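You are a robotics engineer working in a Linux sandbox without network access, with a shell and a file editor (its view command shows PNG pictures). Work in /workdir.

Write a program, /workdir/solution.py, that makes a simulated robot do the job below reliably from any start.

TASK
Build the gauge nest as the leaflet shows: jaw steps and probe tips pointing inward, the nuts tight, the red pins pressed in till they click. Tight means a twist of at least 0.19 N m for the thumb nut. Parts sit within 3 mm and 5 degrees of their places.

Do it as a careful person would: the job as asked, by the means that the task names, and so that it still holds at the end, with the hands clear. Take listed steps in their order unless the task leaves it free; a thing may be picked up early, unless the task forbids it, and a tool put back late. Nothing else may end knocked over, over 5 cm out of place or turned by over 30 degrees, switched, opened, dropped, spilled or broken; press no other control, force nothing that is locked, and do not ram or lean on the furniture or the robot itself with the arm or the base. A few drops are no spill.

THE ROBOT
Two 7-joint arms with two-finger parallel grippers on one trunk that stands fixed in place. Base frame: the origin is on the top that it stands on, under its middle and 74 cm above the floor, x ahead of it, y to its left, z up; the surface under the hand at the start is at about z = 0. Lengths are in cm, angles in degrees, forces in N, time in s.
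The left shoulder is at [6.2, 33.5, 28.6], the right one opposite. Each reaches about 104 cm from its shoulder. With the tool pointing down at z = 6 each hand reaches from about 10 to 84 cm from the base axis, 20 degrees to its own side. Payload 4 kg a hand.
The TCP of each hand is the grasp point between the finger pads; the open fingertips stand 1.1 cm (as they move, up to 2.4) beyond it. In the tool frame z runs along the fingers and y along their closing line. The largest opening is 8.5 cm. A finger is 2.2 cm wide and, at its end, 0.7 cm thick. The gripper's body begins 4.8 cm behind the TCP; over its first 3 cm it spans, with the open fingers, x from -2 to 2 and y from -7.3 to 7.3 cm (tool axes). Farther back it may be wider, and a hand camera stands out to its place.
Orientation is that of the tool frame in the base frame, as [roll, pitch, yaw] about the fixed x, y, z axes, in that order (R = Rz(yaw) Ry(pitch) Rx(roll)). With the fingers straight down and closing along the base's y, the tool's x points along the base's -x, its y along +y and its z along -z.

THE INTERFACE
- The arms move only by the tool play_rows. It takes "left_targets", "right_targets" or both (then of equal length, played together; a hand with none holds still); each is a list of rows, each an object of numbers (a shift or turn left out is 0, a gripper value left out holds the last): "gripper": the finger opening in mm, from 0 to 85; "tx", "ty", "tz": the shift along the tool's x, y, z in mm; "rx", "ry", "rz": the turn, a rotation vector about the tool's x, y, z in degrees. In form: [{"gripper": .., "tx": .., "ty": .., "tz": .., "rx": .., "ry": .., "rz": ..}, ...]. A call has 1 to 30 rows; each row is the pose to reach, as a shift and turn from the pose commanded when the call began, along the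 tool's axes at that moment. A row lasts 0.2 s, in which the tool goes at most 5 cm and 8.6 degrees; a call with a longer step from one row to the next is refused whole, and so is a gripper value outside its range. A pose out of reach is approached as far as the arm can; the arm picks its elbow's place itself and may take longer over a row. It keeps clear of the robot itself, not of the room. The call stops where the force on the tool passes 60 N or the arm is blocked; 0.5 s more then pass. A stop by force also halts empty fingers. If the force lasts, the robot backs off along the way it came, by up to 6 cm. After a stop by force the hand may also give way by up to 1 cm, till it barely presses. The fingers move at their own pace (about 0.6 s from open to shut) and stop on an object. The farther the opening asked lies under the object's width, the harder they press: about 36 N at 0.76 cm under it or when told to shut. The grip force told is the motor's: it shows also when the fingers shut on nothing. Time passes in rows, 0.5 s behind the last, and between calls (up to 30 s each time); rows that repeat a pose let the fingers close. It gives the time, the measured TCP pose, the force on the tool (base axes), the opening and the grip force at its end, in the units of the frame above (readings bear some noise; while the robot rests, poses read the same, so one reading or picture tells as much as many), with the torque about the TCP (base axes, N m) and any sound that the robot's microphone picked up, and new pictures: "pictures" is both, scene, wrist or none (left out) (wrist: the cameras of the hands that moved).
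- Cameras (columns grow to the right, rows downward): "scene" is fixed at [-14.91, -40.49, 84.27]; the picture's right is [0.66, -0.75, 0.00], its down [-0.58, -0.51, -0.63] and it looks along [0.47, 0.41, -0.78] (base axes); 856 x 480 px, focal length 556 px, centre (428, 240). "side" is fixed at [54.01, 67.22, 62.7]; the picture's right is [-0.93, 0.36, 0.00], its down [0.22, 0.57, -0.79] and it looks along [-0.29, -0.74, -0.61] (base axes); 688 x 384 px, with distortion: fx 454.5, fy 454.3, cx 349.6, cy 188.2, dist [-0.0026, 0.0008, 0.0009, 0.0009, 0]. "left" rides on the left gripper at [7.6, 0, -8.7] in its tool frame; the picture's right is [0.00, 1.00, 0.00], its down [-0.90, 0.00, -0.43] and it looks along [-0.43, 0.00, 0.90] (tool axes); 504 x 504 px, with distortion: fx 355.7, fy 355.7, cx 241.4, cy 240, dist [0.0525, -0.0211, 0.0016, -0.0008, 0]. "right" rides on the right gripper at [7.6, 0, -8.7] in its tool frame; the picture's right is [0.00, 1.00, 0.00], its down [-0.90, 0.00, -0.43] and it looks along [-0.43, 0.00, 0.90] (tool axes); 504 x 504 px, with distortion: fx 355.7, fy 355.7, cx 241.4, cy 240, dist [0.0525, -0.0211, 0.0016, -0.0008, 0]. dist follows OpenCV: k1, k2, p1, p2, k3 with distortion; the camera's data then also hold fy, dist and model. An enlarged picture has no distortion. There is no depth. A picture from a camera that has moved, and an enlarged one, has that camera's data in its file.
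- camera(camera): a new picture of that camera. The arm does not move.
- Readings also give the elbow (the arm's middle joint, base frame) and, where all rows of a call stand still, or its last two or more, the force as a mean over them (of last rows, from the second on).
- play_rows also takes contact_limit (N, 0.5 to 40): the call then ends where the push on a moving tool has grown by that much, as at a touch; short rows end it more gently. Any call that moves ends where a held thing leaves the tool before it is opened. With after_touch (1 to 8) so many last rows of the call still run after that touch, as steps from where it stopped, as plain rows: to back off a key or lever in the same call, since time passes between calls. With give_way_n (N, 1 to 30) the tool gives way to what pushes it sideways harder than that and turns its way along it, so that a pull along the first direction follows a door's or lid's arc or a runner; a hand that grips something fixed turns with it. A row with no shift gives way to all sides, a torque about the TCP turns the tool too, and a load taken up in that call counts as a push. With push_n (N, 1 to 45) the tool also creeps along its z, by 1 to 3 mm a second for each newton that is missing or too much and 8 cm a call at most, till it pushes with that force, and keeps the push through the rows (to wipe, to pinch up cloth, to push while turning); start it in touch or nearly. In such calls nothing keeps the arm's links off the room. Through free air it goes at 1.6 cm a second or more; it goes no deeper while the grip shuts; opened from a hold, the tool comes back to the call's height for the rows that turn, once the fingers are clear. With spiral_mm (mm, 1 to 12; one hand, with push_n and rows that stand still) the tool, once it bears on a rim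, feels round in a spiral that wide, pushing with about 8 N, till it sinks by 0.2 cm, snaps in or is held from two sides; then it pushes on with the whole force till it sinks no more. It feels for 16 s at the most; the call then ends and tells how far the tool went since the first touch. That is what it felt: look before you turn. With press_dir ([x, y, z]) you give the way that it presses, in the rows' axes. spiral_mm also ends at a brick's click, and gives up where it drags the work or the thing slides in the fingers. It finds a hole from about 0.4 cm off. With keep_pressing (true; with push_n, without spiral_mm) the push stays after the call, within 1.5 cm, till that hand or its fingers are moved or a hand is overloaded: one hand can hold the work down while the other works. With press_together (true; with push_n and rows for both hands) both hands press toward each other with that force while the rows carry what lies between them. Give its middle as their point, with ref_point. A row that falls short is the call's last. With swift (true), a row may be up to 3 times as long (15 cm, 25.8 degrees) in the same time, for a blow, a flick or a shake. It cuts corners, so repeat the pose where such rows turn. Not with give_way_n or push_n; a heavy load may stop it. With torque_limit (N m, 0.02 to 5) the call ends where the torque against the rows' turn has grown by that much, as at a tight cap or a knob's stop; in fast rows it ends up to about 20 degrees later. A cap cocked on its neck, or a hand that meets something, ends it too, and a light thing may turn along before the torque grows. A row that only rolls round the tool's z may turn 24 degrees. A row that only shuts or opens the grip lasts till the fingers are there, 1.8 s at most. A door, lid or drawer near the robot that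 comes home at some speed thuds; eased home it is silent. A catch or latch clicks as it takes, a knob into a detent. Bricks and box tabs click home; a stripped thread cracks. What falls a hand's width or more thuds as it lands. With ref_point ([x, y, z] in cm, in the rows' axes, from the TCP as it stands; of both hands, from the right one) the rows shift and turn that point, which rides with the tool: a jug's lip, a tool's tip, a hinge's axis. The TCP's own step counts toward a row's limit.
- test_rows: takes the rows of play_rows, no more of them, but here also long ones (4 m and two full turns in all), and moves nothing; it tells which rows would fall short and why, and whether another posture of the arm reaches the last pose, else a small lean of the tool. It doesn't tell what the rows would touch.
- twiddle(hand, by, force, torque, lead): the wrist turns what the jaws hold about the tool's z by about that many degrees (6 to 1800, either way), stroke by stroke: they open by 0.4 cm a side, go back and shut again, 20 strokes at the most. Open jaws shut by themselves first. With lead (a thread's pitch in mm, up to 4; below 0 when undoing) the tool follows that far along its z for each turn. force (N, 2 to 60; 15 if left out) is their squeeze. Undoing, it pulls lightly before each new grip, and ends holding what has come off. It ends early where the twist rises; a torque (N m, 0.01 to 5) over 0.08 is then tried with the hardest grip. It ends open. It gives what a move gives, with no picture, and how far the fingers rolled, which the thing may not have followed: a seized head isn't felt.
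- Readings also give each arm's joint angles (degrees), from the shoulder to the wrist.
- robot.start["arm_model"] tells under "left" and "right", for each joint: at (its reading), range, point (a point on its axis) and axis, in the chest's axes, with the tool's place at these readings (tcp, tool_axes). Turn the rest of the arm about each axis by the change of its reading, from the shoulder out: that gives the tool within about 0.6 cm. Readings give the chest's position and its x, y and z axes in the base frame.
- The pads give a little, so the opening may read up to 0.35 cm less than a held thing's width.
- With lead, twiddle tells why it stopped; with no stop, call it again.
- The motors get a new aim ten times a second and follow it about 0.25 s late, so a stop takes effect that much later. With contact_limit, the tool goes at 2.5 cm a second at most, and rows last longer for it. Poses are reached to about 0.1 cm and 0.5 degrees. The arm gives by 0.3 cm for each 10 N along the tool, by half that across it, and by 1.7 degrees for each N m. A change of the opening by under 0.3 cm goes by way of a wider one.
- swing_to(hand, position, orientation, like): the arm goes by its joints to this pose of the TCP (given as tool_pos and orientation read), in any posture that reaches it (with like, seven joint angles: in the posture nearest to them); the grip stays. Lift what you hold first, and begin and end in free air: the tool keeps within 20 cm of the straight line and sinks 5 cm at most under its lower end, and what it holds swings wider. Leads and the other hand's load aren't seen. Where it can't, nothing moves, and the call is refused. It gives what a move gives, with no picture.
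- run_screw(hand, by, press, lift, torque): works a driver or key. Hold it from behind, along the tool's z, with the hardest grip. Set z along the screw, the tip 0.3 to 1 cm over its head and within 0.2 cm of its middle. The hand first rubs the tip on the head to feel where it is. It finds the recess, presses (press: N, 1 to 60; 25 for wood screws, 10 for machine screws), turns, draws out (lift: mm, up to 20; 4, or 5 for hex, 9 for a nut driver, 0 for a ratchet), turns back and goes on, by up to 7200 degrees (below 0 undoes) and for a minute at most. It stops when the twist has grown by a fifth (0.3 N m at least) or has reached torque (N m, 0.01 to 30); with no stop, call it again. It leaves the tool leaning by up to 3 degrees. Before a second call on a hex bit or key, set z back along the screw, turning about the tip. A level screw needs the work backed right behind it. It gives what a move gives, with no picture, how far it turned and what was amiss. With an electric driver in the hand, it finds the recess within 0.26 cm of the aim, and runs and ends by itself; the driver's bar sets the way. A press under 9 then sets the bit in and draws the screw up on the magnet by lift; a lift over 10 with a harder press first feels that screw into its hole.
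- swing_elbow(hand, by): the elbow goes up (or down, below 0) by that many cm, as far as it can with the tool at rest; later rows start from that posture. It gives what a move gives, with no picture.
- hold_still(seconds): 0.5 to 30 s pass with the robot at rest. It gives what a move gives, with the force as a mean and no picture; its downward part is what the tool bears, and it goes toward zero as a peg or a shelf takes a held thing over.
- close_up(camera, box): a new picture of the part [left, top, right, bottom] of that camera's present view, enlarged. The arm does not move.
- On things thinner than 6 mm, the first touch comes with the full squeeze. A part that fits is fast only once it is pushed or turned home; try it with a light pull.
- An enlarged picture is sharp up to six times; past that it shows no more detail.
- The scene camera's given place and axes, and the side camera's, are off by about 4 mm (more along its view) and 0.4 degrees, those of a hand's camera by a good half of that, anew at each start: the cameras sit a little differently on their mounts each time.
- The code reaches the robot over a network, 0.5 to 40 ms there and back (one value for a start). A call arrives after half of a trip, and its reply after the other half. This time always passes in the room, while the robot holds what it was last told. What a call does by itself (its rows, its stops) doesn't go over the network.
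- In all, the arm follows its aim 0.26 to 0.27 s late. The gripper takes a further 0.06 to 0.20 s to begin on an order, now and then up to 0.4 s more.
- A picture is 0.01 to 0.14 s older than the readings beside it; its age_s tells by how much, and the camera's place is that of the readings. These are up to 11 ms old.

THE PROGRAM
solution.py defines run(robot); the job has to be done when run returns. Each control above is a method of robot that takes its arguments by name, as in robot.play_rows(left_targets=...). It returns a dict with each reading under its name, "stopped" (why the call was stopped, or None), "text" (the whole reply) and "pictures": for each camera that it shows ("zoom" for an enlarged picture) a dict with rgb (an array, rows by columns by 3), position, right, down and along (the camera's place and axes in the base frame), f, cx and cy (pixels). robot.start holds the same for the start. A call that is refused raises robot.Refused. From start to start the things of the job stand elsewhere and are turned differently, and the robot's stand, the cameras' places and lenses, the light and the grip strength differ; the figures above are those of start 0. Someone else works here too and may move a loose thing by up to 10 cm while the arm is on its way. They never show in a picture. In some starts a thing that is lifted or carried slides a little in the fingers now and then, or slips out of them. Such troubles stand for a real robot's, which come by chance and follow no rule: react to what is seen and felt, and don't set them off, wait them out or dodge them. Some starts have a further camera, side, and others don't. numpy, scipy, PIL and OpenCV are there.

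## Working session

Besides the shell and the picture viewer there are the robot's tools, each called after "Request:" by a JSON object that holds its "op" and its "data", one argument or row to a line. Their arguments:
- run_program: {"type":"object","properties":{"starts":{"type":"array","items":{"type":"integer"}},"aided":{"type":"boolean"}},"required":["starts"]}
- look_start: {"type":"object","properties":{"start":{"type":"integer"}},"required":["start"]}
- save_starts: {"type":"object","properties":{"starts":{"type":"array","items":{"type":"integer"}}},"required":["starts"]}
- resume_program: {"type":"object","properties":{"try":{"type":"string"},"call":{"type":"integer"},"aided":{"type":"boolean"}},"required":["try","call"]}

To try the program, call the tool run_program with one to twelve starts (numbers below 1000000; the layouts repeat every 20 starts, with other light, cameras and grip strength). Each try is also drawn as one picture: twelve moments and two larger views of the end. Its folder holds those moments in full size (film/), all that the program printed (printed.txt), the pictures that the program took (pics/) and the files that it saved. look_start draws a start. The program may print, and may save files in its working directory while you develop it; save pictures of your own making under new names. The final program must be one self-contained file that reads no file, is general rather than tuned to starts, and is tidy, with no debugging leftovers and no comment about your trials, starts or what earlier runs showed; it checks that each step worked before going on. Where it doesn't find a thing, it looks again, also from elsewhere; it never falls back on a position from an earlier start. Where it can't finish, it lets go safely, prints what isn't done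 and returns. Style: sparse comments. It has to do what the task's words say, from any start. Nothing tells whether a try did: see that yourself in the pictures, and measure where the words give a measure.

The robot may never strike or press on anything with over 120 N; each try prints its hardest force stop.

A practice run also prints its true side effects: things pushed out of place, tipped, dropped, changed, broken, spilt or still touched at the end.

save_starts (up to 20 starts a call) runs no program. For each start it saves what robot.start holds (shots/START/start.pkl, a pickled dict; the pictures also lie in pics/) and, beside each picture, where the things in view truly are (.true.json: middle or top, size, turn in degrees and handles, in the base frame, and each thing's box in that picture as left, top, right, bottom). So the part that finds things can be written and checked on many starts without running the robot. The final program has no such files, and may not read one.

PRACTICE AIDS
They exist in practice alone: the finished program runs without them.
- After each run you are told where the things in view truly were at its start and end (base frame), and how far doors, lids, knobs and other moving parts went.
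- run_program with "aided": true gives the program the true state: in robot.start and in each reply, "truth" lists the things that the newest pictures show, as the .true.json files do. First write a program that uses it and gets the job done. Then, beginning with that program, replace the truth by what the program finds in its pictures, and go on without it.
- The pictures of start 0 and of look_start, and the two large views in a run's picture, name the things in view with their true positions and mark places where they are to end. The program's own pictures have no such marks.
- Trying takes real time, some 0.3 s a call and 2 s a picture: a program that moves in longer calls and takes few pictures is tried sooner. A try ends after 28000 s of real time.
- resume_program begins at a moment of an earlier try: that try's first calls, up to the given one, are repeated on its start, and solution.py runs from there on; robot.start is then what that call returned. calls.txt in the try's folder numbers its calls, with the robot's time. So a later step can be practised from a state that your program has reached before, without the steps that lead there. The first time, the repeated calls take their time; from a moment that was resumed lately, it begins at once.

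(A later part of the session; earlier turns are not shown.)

Request:
{"op": "run_program", "data": {
  "starts": [21,23,24,25,26,28,29,30,31,32,33,34]
}}

```text
start 21: the program ran to its end; ended at 1482 s after 425 calls; force stops 0; side effects: none; picture: runs/015_start21/film.png
truly, at the start (base frame, cm): centring cone middle [18.1, -34.1, 2.6], turned -176.0 degrees; stepped jaw middle [43.9, -35.9, 0.9], turned 142.0 degrees; gauge probe middle [31.9, 37.3, 0.8], turned 124.0 degrees; stepped jaw middle [15.6, -9.5, 0.9], turned -136.0 degrees; gauge probe middle [25.5, 27.5, 0.8], turned -31.0 degrees; stepped jaw middle [35.3, -31.8, 0.9], turned 175.0 degrees; gauge probe middle [21.9, 16.6, 0.8], turned -119.0 degrees; thumb nut middle [41.6, -16.6, 0.9], turned 5.0 degrees; locking pin middle [29.7, 10.7, 2.7], turned -84.0 degrees; thumb nut middle [16.9, -20.4, 0.9], turned -118.0 degrees; locking pin middle [50.6, 4.3, 1.1], turned -46.0 degrees; thumb nut middle [24.0, -12.5, 0.9], turned 155.0 degrees; locking pin middle [48.0, 8.5, 1.5], turned -103.0 degrees; leaflet middle [62.6, 11.8, 13.3], turned -91.0 degrees; pin stand middle [43.9, -7.3, 1.3], turned -125.0 degrees; probe rest middle [41.0, 33.0, 1.3], turned -87.0 degrees
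truly, at the end (base frame, cm): centring cone middle [33.0, 8.0, 3.8], turned -164.0 degrees; stepped jaw middle [35.7, 12.6, 2.1], turned 60.0 degrees; gauge probe middle [41.6, 8.0, 3.5], turned 0.0 degrees; stepped jaw middle [35.7, 3.4, 2.1], turned -60.0 degrees; gauge probe middle [28.7, 15.4, 3.5], turned 120.0 degrees; stepped jaw middle [27.6, 8.0, 2.1], turned -180.0 degrees; gauge probe middle [28.7, 0.6, 3.5], turned -120.0 degrees; thumb nut middle [26.6, 8.0, 3.8], turned -64.0 degrees; locking pin middle [44.1, 9.3, 4.3], turned -80.0 degrees; thumb nut middle [36.2, 2.5, 3.8], turned -90.0 degrees; locking pin middle [28.6, -2.2, 4.3], turned -91.0 degrees; thumb nut middle [36.2, 13.6, 3.8], turned 135.0 degrees; locking pin middle [26.4, 16.9, 4.3], turned -56.0 degrees; probe rest middle [41.0, 33.0, 1.3], turned -87.0 degrees
The gauge nest is built.
troubles: {}

start 23: the program ran to its end; ended at 1302 s after 425 calls; force stops 0; side effects: none; picture: runs/015_start23/film.png
truly, at the start (base frame, cm): centring cone middle [25.9, -39.0, 2.6], turned 93.0 degrees; stepped jaw middle [46.2, -27.8, 0.9], turned -39.0 degrees; gauge probe middle [28.8, 37.1, 0.8], turned -90.0 degrees; stepped jaw middle [22.9, -19.7, 0.9], turned -163.0 degrees; gauge probe middle [44.6, -1.8, 1.1], turned 169.0 degrees; stepped jaw middle [46.9, -13.6, 0.9], turned 104.0 degrees; gauge probe middle [45.3, 38.5, 1.4], turned -156.0 degrees; thumb nut middle [21.2, -4.3, 0.9], turned -32.0 degrees; locking pin middle [17.0, 0.9, 1.5], turned 171.0 degrees; thumb nut middle [14.7, -14.4, 0.9], turned 17.0 degrees; locking pin middle [26.8, 12.6, 2.7], turned -130.0 degrees; thumb nut middle [13.7, -30.9, 0.9], turned 176.0 degrees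; locking pin middle [19.7, 5.5, 1.5], turned 55.0 degrees; leaflet middle [61.5, 11.9, 13.3], turned -89.0 degrees; pin stand middle [40.5, -16.5, 1.3], turned -90.0 degrees; probe rest middle [38.7, 33.3, 1.3], turned -93.0 degrees
truly, at the end (base frame, cm): centring cone middle [33.0, 8.0, 3.8], turned 95.0 degrees; stepped jaw middle [27.6, 8.0, 2.1], turned 180.0 degrees; gauge probe middle [28.7, 0.6, 3.5], turned -120.0 degrees; stepped jaw middle [35.7, 3.3, 2.1], turned -60.0 degrees; gauge probe middle [41.6, 8.0, 3.5], turned 0.0 degrees; stepped jaw middle [35.8, 12.7, 2.1], turned 60.0 degrees; gauge probe middle [28.7, 15.4, 3.5], turned 120.0 degrees; thumb nut middle [36.2, 2.5, 3.8], turned -86.0 degrees; locking pin middle [44.0, 9.3, 4.3], turned 97.0 degrees; thumb nut middle [26.6, 8.0, 3.8], turned 47.0 degrees; locking pin middle [26.4, 16.9, 4.3], turned -179.0 degrees; thumb nut middle [36.2, 13.6, 3.8], turned 167.0 degrees; locking pin middle [28.6, -2.2, 4.3], turned 19.0 degrees; probe rest middle [38.7, 33.3, 1.3], turned -93.0 degrees
The gauge nest is built.
troubles: {'the jaw slipped out': 1, 'the pin slipped out': 1}

start 24: the program ran to its end; ended at 1482 s after 491 calls; force stops 0; side effects: none; picture: runs/015_start24/film.png
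truly, at the start (base frame, cm): centring cone middle [15.0, -17.9, 2.6], turned 161.0 degrees; stepped jaw middle [20.9, 6.3, 0.9], turned 58.0 degrees; gauge probe middle [32.5, 35.2, 0.8], turned 175.0 degrees; stepped jaw middle [40.4, -19.4, 0.9], turned 101.0 degrees; gauge probe middle [39.2, 9.9, 2.0], turned -89.0 degrees; stepped jaw middle [52.6, -8.2, 0.9], turned -126.0 degrees; gauge probe middle [31.1, 14.4, 2.2], turned -45.0 degrees; thumb nut middle [43.8, 32.5, 0.9], turned -139.0 degrees; locking pin middle [41.3, 27.9, 1.5], turned -87.0 degrees; thumb nut middle [11.0, -9.3, 0.9], turned 146.0 degrees; locking pin middle [29.1, -11.2, 1.5], turned 101.0 degrees; thumb nut middle [31.7, -2.1, 0.9], turned -110.0 degrees; locking pin middle [22.7, -2.2, 1.5], turned 75.0 degrees; leaflet middle [61.5, 27.5, 13.3], turned -89.0 degrees; pin stand middle [40.5, -6.5, 1.3], turned -90.0 degrees; probe rest middle [38.0, 41.5, 1.3], turned -90.0 degrees
truly, at the end (base frame, cm): centring cone middle [33.0, 18.0, 3.8], turned -97.0 degrees; stepped jaw middle [35.7, 22.7, 2.1], turned 61.0 degrees; gauge probe middle [28.7, 10.6, 3.5], turned -120.0 degrees; stepped jaw middle [27.5, 18.0, 2.1], turned 180.0 degrees; gauge probe middle [28.8, 25.4, 3.5], turned 120.0 degrees; stepped jaw middle [35.7, 13.4, 2.1], turned -60.0 degrees; gauge probe middle [41.5, 18.0, 3.5], turned 0.0 degrees; thumb nut middle [36.2, 23.6, 3.8], turned 172.0 degrees; locking pin middle [44.0, 19.3, 4.3], turned -99.0 degrees; thumb nut middle [36.2, 12.5, 3.8], turned 154.0 degrees; locking pin middle [26.4, 26.9, 4.3], turned 54.0 degrees; thumb nut middle [26.6, 18.0, 3.8], turned -178.0 degrees; locking pin middle [28.5, 7.8, 4.3], turned 130.0 degrees; probe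 rest middle [38.0, 41.5, 1.3], turned -90.0 degrees
The gauge nest is built.
troubles: {'the jaw slipped out': 2, 'the jaw could not be taken': 1, 'the probe slipped out': 1}

start 25: the program did not end by itself; ended at 224 s after 93 calls; force stops 0; side effects: gn cone is still touched; picture: runs/015_start25/film.png
truly, at the start (base frame, cm): centring cone middle [23.2, -11.1, 2.6], turned -104.0 degrees; stepped jaw middle [50.4, -6.2, 0.9], turned 126.0 degrees; gauge probe middle [40.6, 29.3, 0.8], turned -52.0 degrees; stepped jaw middle [16.8, 19.6, 0.9], turned -23.0 degrees; gauge probe middle [23.1, 13.9, 2.0], turned -59.0 degrees; stepped jaw middle [6.2, -7.9, 0.9], turned 127.0 degrees; gauge probe middle [23.8, 38.0, 0.8], turned 110.0 degrees; thumb nut middle [16.5, 12.3, 0.9], turned -153.0 degrees; locking pin middle [21.3, -2.0, 1.5], turned 148.0 degrees; thumb nut middle [37.7, -22.4, 0.9], turned 171.0 degrees; locking pin middle [47.3, 15.2, 1.5], turned -109.0 degrees; thumb nut middle [10.0, -17.9, 0.9], turned -67.0 degrees; locking pin middle [46.7, 0.5, 1.5], turned 96.0 degrees; pin stand middle [40.5, -6.5, 1.3], turned -90.0 degrees; probe rest middle [38.0, 41.5, 1.3], turned -90.0 degrees; leaflet middle [60.8, 19.5, 13.3], turned -90.0 degrees
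truly, at the end (base frame, cm): centring cone middle [33.0, 18.0, 7.0], turned -16.0 degrees; stepped jaw middle [50.4, -6.2, 0.9], turned 126.0 degrees; gauge probe middle [40.6, 29.3, 0.8], turned -52.0 degrees; stepped jaw middle [16.8, 19.6, 0.9], turned -23.0 degrees; gauge probe middle [47.9, -20.9, 0.8], turned -60.0 degrees; stepped jaw middle [6.2, -7.9, 0.9], turned 127.0 degrees; gauge probe middle [23.8, 38.0, 0.8], turned 110.0 degrees; thumb nut middle [16.5, 12.3, 0.9], turned -153.0 degrees; locking pin middle [21.3, -2.0, 1.5], turned 148.0 degrees; thumb nut middle [37.7, -22.4, 0.9], turned 171.0 degrees; locking pin middle [30.0, -0.9, 1.5], turned -116.0 degrees; thumb nut middle [10.0, -17.9, 0.9], turned -67.0 degrees; locking pin middle [46.7, 0.5, 1.5], turned 96.0 degrees; probe rest middle [38.0, 41.5, 1.3], turned -90.0 degrees; leaflet middle [60.8, 19.5, 13.3], turned -90.0 degrees; pin stand middle [40.5, -6.5, 1.3], turned -90.0 degrees

start 26: the program ran to its end; ended at 1373 s after 450 calls; force stops 0; side effects: none; picture: runs/015_start26/film.png
truly, at the start (base frame, cm): centring cone middle [34.6, -40.4, 2.6], turned -83.0 degrees; stepped jaw middle [49.3, -18.7, 0.9], turned -41.0 degrees; gauge probe middle [40.3, 1.2, 2.0], turned -95.0 degrees; stepped jaw middle [33.0, -13.6, 0.9], turned -33.0 degrees; gauge probe middle [43.8, 13.4, 1.8], turned -155.0 degrees; stepped jaw middle [12.8, -21.6, 0.9], turned 83.0 degrees; gauge probe middle [47.7, 28.4, 0.8], turned -88.0 degrees; thumb nut middle [10.6, -7.5, 0.9], turned 178.0 degrees; locking pin middle [32.4, -17.3, 1.1], turned 93.0 degrees; thumb nut middle [20.2, -6.6, 0.9], turned 111.0 degrees; locking pin middle [36.1, -22.7,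 1.5], turned 76.0 degrees; thumb nut middle [40.7, -3.9, 0.9], turned 110.0 degrees; locking pin middle [23.6, 1.0, 2.7], turned -50.0 degrees; pin stand middle [40.5, -16.5, 1.3], turned -90.0 degrees; leaflet middle [62.4, 10.9, 13.3], turned -90.0 degrees; probe rest middle [38.0, 31.5, 1.3], turned -90.0 degrees
truly, at the end (base frame, cm): centring cone middle [33.0, 8.0, 3.8], turned -101.0 degrees; stepped jaw middle [35.7, 3.4, 2.1], turned -60.0 degrees; gauge probe middle [28.7, 15.3, 3.5], turned 120.0 degrees; stepped jaw middle [27.6, 8.0, 2.1], turned 180.0 degrees; gauge probe middle [28.7, 0.6, 3.5], turned -120.0 degrees; stepped jaw middle [35.7, 12.7, 2.1], turned 60.0 degrees; gauge probe middle [41.5, 8.0, 3.5], turned 0.0 degrees; thumb nut middle [26.6, 8.0, 3.8], turned 167.0 degrees; locking pin middle [44.0, 9.2, 4.3], turned 2.0 degrees; thumb nut middle [36.2, 2.5, 3.8], turned 51.0 degrees; locking pin middle [26.4, 17.0, 4.3], turned 75.0 degrees; thumb nut middle [36.2, 13.6, 3.8], turned 67.0 degrees; locking pin middle [28.6, -2.2, 4.3], turned -71.0 degrees; probe rest middle [38.0, 31.5, 1.3], turned -90.0 degrees
The gauge nest is built.
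troubles: {'the jaw slipped out': 1, 'the probe slipped out': 2}

start 28: the program ran to its end; ended at 1266 s after 405 calls; force stops 0; side effects: none; picture: runs/015_start28/film.png
truly, at the start (base frame, cm): centring cone middle [42.7, -31.1, 2.6], turned 40.0 degrees; stepped jaw middle [49.1, -18.8, 0.9], turned 81.0 degrees; gauge probe middle [33.7, 0.6, 2.0], turned -49.0 degrees; stepped jaw middle [27.5, -19.0, 0.9], turned 66.0 degrees; gauge probe middle [21.6, 27.6, 0.8], turned 24.0 degrees; stepped jaw middle [29.0, -32.3, 0.9], turned 128.0 degrees; gauge probe middle [47.7, 28.3, 0.8], turned -85.0 degrees; thumb nut middle [16.6, -26.1, 0.9], turned -113.0 degrees; locking pin middle [19.1, 8.2, 1.5], turned 57.0 degrees; thumb nut middle [32.6, -15.1, 0.9], turned -91.0 degrees; locking pin middle [34.9, -26.0, 1.5], turned -69.0 degrees; thumb nut middle [26.1, -12.0, 0.9], turned -84.0 degrees; locking pin middle [21.4, 1.8, 1.5], turned 65.0 degrees; leaflet middle [61.2, 10.1, 13.3], turned -94.0 degrees; pin stand middle [40.5, -16.5, 1.3], turned -90.0 degrees; probe rest middle [39.0, 28.1, 1.3], turned -107.0 degrees
truly, at the end (base frame, cm): centring cone middle [33.0, 8.0, 3.8], turned 63.0 degrees; stepped jaw middle [35.7, 12.7, 2.1], turned 60.0 degrees; gauge probe middle [28.7, 15.3, 3.5], turned 120.0 degrees; stepped jaw middle [35.7, 3.3, 2.1], turned -60.0 degrees; gauge probe middle [41.5, 8.0, 3.5], turned 0.0 degrees; stepped jaw middle [27.7, 8.0, 2.1], turned 180.0 degrees; gauge probe middle [28.8, 0.6, 3.5], turned -120.0 degrees; thumb nut middle [36.2, 13.6, 3.8], turned -135.0 degrees; locking pin middle [44.1, 9.3, 4.3], turned 123.0 degrees; thumb nut middle [26.6, 8.0, 3.8], turned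 -146.0 degrees; locking pin middle [28.6, -2.2, 4.3], turned -87.0 degrees; thumb nut middle [36.2, 2.5, 3.8], turned -144.0 degrees; locking pin middle [26.4, 16.9, 4.3], turned 42.0 degrees; probe rest middle [39.2, 28.1, 1.3], turned -106.0 degrees
The gauge nest is built.
troubles: {'the probe slipped out': 1, 'the right arm did not get through': 1}

start 29: the program ran to its end; ended at 1274 s after 411 calls; force stops 0; side effects: none; picture: runs/015_start29/film.png
truly, at the start (base frame, cm): centring cone middle [48.6, -37.4, 2.6], turned -118.0 degrees; stepped jaw middle [24.0, -13.6, 0.9], turned 95.0 degrees; gauge probe middle [27.4, 24.0, 0.8], turned 60.0 degrees; stepped jaw middle [14.0, 1.6, 0.9], turned 26.0 degrees; gauge probe middle [30.1, 11.6, 0.8], turned 43.0 degrees; stepped jaw middle [2.5, -24.3, 0.9], turned 26.0 degrees; gauge probe middle [42.6, 13.0, 0.8], turned -176.0 degrees; thumb nut middle [17.3, -10.7, 0.9], turned 158.0 degrees; locking pin middle [31.8, -32.7, 1.5], turned -127.0 degrees; thumb nut middle [27.7, -21.7, 0.9], turned -30.0 degrees; locking pin middle [43.6, -9.5, 1.5], turned 15.0 degrees; thumb nut middle [38.9, -16.7, 0.9], turned 12.0 degrees; locking pin middle [37.6, 0.1, 2.7], turned 71.0 degrees; leaflet middle [60.3, -5.2, 13.3], turned -84.0 degrees; pin stand middle [40.5, -26.5, 1.3], turned -90.0 degrees; probe rest middle [38.0, 21.5, 1.3], turned -90.0 degrees
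truly, at the end (base frame, cm): centring cone middle [33.0, -2.0, 3.8], turned -118.0 degrees; stepped jaw middle [27.6, -2.0, 2.1], turned -180.0 degrees; gauge probe middle [41.5, -2.0, 3.5], turned 0.0 degrees; stepped jaw middle [35.7, -6.7, 2.1], turned -60.0 degrees; gauge probe middle [28.7, 5.4, 3.5], turned 120.0 degrees; stepped jaw middle [35.7, 2.7, 2.1], turned 60.0 degrees; gauge probe middle [28.7, -9.4, 3.5], turned -120.0 degrees; thumb nut middle [26.6, -2.0, 3.8], turned 96.0 degrees; locking pin middle [26.4, 7.0, 4.3], turned -138.0 degrees; thumb nut middle [36.2, -7.5, 3.8], turned -79.0 degrees; locking pin middle [28.6, -12.2, 4.3], turned 8.0 degrees; thumb nut middle [36.2, 3.6, 3.8], turned -9.0 degrees; locking pin middle [44.1, -0.7, 4.3], turned 84.0 degrees
The gauge nest is built.
troubles: {}

start 30: the program did not end by itself; ended at 89 s after 33 calls; force stops 0; side effects: none; picture: runs/015_start30/film.png
truly, at the start (base frame, cm): centring cone middle [48.0, -24.4, 2.6], turned -133.0 degrees; stepped jaw middle [47.3, -5.1, 0.9], turned 56.0 degrees; gauge probe middle [39.3, 9.7, 2.0], turned 124.0 degrees; stepped jaw middle [25.8, -18.9, 0.9], turned -168.0 degrees; gauge probe middle [47.7, 19.3, 0.8], turned -71.0 degrees; stepped jaw middle [15.3, -30.5, 0.9], turned 79.0 degrees; gauge probe middle [45.9, 30.8, 0.8], turned -113.0 degrees; thumb nut middle [46.3, -13.7, 0.9], turned -62.0 degrees; locking pin middle [26.6, -30.1, 1.5], turned 69.0 degrees; thumb nut middle [5.2, -10.5, 0.9], turned -39.0 degrees; locking pin middle [35.7, -36.9, 1.5], turned -30.0 degrees; thumb nut middle [31.4, -28.2, 0.9], turned -154.0 degrees; locking pin middle [22.0, -11.1, 1.5], turned 33.0 degrees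; pin stand middle [40.5, -21.5, 1.3], turned -90.0 degrees; leaflet middle [62.2, 5.1, 13.3], turned -89.0 degrees; probe rest middle [37.2, 26.9, 1.3], turned -91.0 degrees
truly, at the end (base frame, cm): centring cone middle [48.0, -24.4, 2.6], turned -133.0 degrees; stepped jaw middle [47.3, -5.1, 0.9], turned 56.0 degrees; gauge probe middle [39.3, 9.7, 2.0], turned 124.0 degrees; stepped jaw middle [25.8, -18.9, 0.9], turned -168.0 degrees; gauge probe middle [47.7, 19.3, 0.8], turned -71.0 degrees; stepped jaw middle [15.3, -30.5, 0.9], turned 79.0 degrees; gauge probe middle [45.9, 30.8, 0.8], turned -113.0 degrees; thumb nut middle [46.3, -13.7, 0.9], turned -62.0 degrees; locking pin middle [26.6, -30.1, 1.5], turned 69.0 degrees; thumb nut middle [5.2, -10.5, 0.9], turned -39.0 degrees; locking pin middle [35.7, -36.9, 1.5], turned -30.0 degrees; thumb nut middle [31.4, -28.2, 0.9], turned -154.0 degrees; locking pin middle [22.0, -11.1, 1.5], turned 33.0 degrees; probe rest middle [37.2, 26.9, 1.3], turned -91.0 degrees; leaflet middle [62.2, 5.1, 13.3], turned -89.0 degrees; pin stand middle [40.5, -21.5, 1.3], turned -90.0 degrees

start 31: the program did not end by itself; ended at 292 s after 130 calls; force stops 0; side effects: gn jaw3 is still touched; picture: runs/015_start31/film.png
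truly, at the start (base frame, cm): centring cone middle [23.5, -7.6, 2.6], turned 104.0 degrees; stepped jaw middle [43.7, -5.1, 0.9], turned 69.0 degrees; gauge probe middle [25.8, 21.5, 0.8], turned 63.0 degrees; stepped jaw middle [5.4, -17.8, 0.9], turned 144.0 degrees; gauge probe middle [35.2, 25.1, 0.8], turned -31.0 degrees; stepped jaw middle [9.3, 2.5, 0.9], turned -35.0 degrees; gauge probe middle [34.0, 11.2, 2.1], turned 23.0 degrees; thumb nut middle [37.3, -29.8, 0.9], turned 135.0 degrees; locking pin middle [17.4, -17.5, 1.5], turned -72.0 degrees; thumb nut middle [20.4, -24.2, 0.9], turned -97.0 degrees; locking pin middle [30.2, -1.0, 2.7], turned -132.0 degrees; thumb nut middle [53.8, -23.4, 0.9], turned -106.0 degrees; locking pin middle [47.4, 3.8, 1.5], turned -13.0 degrees; leaflet middle [61.8, 6.3, 13.3], turned -89.0 degrees; pin stand middle [40.5, -16.5, 1.3], turned -90.0 degrees; probe rest middle [40.0, 31.1, 1.3], turned -108.0 degrees
truly, at the end (base frame, cm): centring cone middle [33.0, 8.0, 3.8], turned 71.0 degrees; stepped jaw middle [43.7, -5.1, 0.9], turned 69.0 degrees; gauge probe middle [25.8, 21.5, 0.8], turned 63.0 degrees; stepped jaw middle [5.3, -17.7, 0.9], turned 150.0 degrees; gauge probe middle [35.2, 25.1, 0.8], turned -31.0 degrees; stepped jaw middle [9.1, 2.3, 2.5], turned -34.0 degrees; gauge probe middle [44.1, 44.9, 0.8], turned 120.0 degrees; thumb nut middle [37.3, -29.8, 0.9], turned 135.0 degrees; locking pin middle [17.4, -17.5, 1.5], turned -72.0 degrees; thumb nut middle [20.4, -24.2, 0.9], turned -97.0 degrees; locking pin middle [27.9, -14.4, 1.1], turned -103.0 degrees; thumb nut middle [53.8, -23.4, 0.9], turned -106.0 degrees; locking pin middle [47.4, 3.8, 1.5], turned -13.0 degrees; pin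 stand middle [40.5, -16.5, 1.3], turned -90.0 degrees; probe rest middle [40.0, 31.1, 1.3], turned -108.0 degrees

start 32: the program ran to its end; ended at 1328 s after 455 calls; force stops 0; side effects: none; picture: runs/015_start32/film.png
truly, at the start (base frame, cm): centring cone middle [20.7, -24.0, 2.6], turned -164.0 degrees; stepped jaw middle [27.8, -12.0, 0.9], turned 135.0 degrees; gauge probe middle [14.8, 23.2, 0.8], turned -63.0 degrees; stepped jaw middle [29.4, -21.9, 0.9], turned -128.0 degrees; gauge probe middle [32.9, 4.2, 2.0], turned 45.0 degrees; stepped jaw middle [12.6, -16.1, 0.9], turned 165.0 degrees; gauge probe middle [30.8, 29.4, 0.8], turned -29.0 degrees; thumb nut middle [17.0, 4.6, 0.9], turned -23.0 degrees; locking pin middle [11.2, 1.3, 1.5], turned -26.0 degrees; thumb nut middle [40.1, 18.4, 0.9], turned 10.0 degrees; locking pin middle [16.8, -0.1, 1.5], turned 88.0 degrees; thumb nut middle [40.8, -1.1, 0.9], turned -94.0 degrees; locking pin middle [15.8, 9.9, 1.5], turned -82.0 degrees; pin stand middle [35.5, -11.5, 1.3], turned -90.0 degrees; leaflet middle [56.7, 18.3, 13.3], turned -91.0 degrees; probe rest middle [33.0, 39.0, 1.3], turned -56.0 degrees
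truly, at the end (base frame, cm): centring cone middle [28.0, 13.0, 3.8], turned 169.0 degrees; stepped jaw middle [22.6, 13.0, 2.1], turned 180.0 degrees; gauge probe middle [23.8, 20.4, 3.5], turned 120.0 degrees; stepped jaw middle [30.7, 17.7, 2.1], turned 60.0 degrees; gauge probe middle [36.6, 13.0, 3.5], turned 0.0 degrees; stepped jaw middle [30.7, 8.4, 2.1], turned -60.0 degrees; gauge probe middle [23.7, 5.6, 3.5], turned -120.0 degrees; thumb nut middle [31.2, 7.5, 3.8], turned -75.0 degrees; locking pin middle [39.1, 14.3, 4.3], turned -55.0 degrees; thumb nut middle [31.2, 18.6, 3.8], turned -12.0 degrees; locking pin middle [23.6, 2.8, 4.3], turned 63.0 degrees; thumb nut middle [21.6, 13.0, 3.8], turned -86.0 degrees; locking pin middle [21.4, 22.0, 4.3], turned -98.0 degrees; probe rest middle [33.0, 39.0, 1.3], turned -56.0 degrees
The gauge nest is built.
troubles: {'the jaw slipped out': 1, 'the probe slipped out': 1}

start 33: the program ran to its end; ended at 1619 s after 462 calls; force stops 0; side effects: none; picture: runs/015_start33/film.png
truly, at the start (base frame, cm): centring cone middle [25.3, -16.5, 2.6], turned 79.0 degrees; stepped jaw middle [47.2, 11.1, 0.9], turned 150.0 degrees; gauge probe middle [30.3, 15.0, 2.0], turned -5.0 degrees; stepped jaw middle [51.4, -14.4, 0.9], turned -114.0 degrees; gauge probe middle [26.7, 44.6, 0.8], turned -32.0 degrees; stepped jaw middle [13.1, -7.8, 0.9], turned 10.0 degrees; gauge probe middle [45.2, 13.7, 1.5], turned -132.0 degrees; thumb nut middle [34.7, -13.2, 0.9], turned -95.0 degrees; locking pin middle [20.6, 5.3, 1.5], turned 120.0 degrees; thumb nut middle [35.4, -0.8, 0.9], turned -95.0 degrees; locking pin middle [27.4, -24.3, 1.5], turned 53.0 degrees; thumb nut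 middle [16.6, -21.2, 0.9], turned -45.0 degrees; locking pin middle [19.2, -5.6, 1.5], turned 38.0 degrees; leaflet middle [62.1, 18.4, 13.3], turned -91.0 degrees; probe rest middle [38.0, 41.5, 1.3], turned -90.0 degrees; pin stand middle [40.5, -6.5, 1.3], turned -90.0 degrees
truly, at the end (base frame, cm): centring cone middle [33.0, 18.0, 3.8], turned 36.0 degrees; stepped jaw middle [35.7, 22.6, 2.1], turned 60.0 degrees; gauge probe middle [28.7, 25.5, 3.5], turned 120.0 degrees; stepped jaw middle [27.6, 18.0, 2.1], turned -180.0 degrees; gauge probe middle [41.5, 18.0, 3.5], turned 0.0 degrees; stepped jaw middle [35.7, 13.4, 2.1], turned -60.0 degrees; gauge probe middle [28.7, 10.7, 3.5], turned -120.0 degrees; thumb nut middle [26.6, 18.0, 3.8], turned -157.0 degrees; locking pin middle [26.4, 26.9, 4.3], turned 90.0 degrees; thumb nut middle [36.2, 23.6, 3.8], turned -83.0 degrees; locking pin middle [28.6, 7.8, 4.3], turned 20.0 degrees; thumb nut middle [36.2, 12.5, 3.8], turned -47.0 degrees; locking pin middle [44.0, 19.3, 4.3], turned -4.0 degrees; probe rest middle [38.0, 41.5, 1.3], turned -90.0 degrees
The gauge nest is built.
troubles: {'no way to take the probe': 9}

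start 34: the program did not end by itself; ended at 90 s after 33 calls; force stops 0; side effects: none; picture: runs/015_start34/film.png
truly, at the start (base frame, cm): centring cone middle [25.2, 3.1, 2.6], turned -48.0 degrees; stepped jaw middle [15.2, 9.4, 0.9], turned -123.0 degrees; gauge probe middle [22.4, 19.3, 2.2], turned -180.0 degrees; stepped jaw middle [31.5, -9.4, 0.9], turned 1.0 degrees; gauge probe middle [38.0, 49.6, 0.8], turned -165.0 degrees; stepped jaw middle [12.8, -1.7, 0.9], turned 151.0 degrees; gauge probe middle [41.5, 13.1, 2.0], turned 107.0 degrees; thumb nut middle [52.5, -15.9, 0.9], turned -163.0 degrees; locking pin middle [50.7, -6.2, 1.5], turned -31.0 degrees; thumb nut middle [42.2, 3.0, 0.9], turned -15.0 degrees; locking pin middle [28.9, -19.8, 1.5], turned -175.0 degrees; thumb nut middle [22.3, -9.6, 0.9], turned -51.0 degrees; locking pin middle [48.0, 12.1, 1.5], turned 116.0 degrees; pin stand middle [40.5, -6.5, 1.3], turned -90.0 degrees; probe rest middle [38.0, 41.5, 1.3], turned -90.0 degrees; leaflet middle [60.9, 18.0, 13.3], turned -90.0 degrees
truly, at the end (base frame, cm): centring cone middle [25.2, 3.1, 2.6], turned -48.0 degrees; stepped jaw middle [15.2, 9.4, 0.9], turned -123.0 degrees; gauge probe middle [22.4, 19.3, 2.2], turned -180.0 degrees; stepped jaw middle [31.5, -9.4, 0.9], turned 1.0 degrees; gauge probe middle [38.0, 49.6, 0.8], turned -165.0 degrees; stepped jaw middle [12.8, -1.7, 0.9], turned 151.0 degrees; gauge probe middle [41.5, 13.1, 2.0], turned 107.0 degrees; thumb nut middle [52.5, -15.9, 0.9], turned -163.0 degrees; locking pin middle [50.7, -6.2, 1.5], turned -31.0 degrees; thumb nut middle [42.2, 3.0, 0.9], turned -15.0 degrees; locking pin middle [28.9, -19.8,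 1.5], turned -175.0 degrees; thumb nut middle [22.3, -9.6, 0.9], turned -51.0 degrees; locking pin middle [48.0, 12.1, 1.5], turned 116.0 degrees; probe rest middle [38.0, 41.5, 1.3], turned -90.0 degrees; leaflet middle [60.9, 18.0, 13.3], turned -90.0 degrees; pin stand middle [40.5, -6.5, 1.3], turned -90.0 degrees
```

```bash
cd /workdir; for s in 25 30 31 34; do echo "== $s"; ls runs/015_start$s | tr '\n' ' '; cat runs/015_start$s/printed.txt | tail -5; tail -2 runs/015_start$s/calls.txt | cut -c1-200; done; free -m; cat /sys/fs/cgroup/memory.events /sys/fs/cgroup/memory.max /sys/fs/cgroup/memory.peak 2>/dev/null; dmesg 2>/dev/null | grep -i -E 'oom|killed' | tail; df -h /workdir | tail -1; grep -h 'cpu total' runs/015_*/log.txt
```

```text
== 25
calls.txt film film.png pics printed.txt solution.py 92 223.9 s swing_to
93 223.9 s close_up
== 30
calls.txt film film.png pics printed.txt solution.py 32 89.0 s swing_to
33 89.0 s close_up
== 31
calls.txt film film.png pics printed.txt solution.py 129 290.7 s play_rows
130 291.8 s play_rows
== 34
calls.txt film film.png pics printed.txt solution.py 32 90.2 s swing_to
33 90.2 s close_up
               total        used        free      shared  buff/cache   available
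Mem:            3987         355        3456          13         402        3631
Swap:              0           0           0
/dev/vda        252G  4.5G   77G   6% /
1482.0 #425 cpu total 185
1301.8 #425 cpu total 173
1481.6 #491 cpu total 259
1372.9 #450 cpu total 245
1266.2 #405 cpu total 208
1273.9 #411 cpu total 187
1327.7 #455 cpu total 212
1619.4 #462 cpu total 257
```

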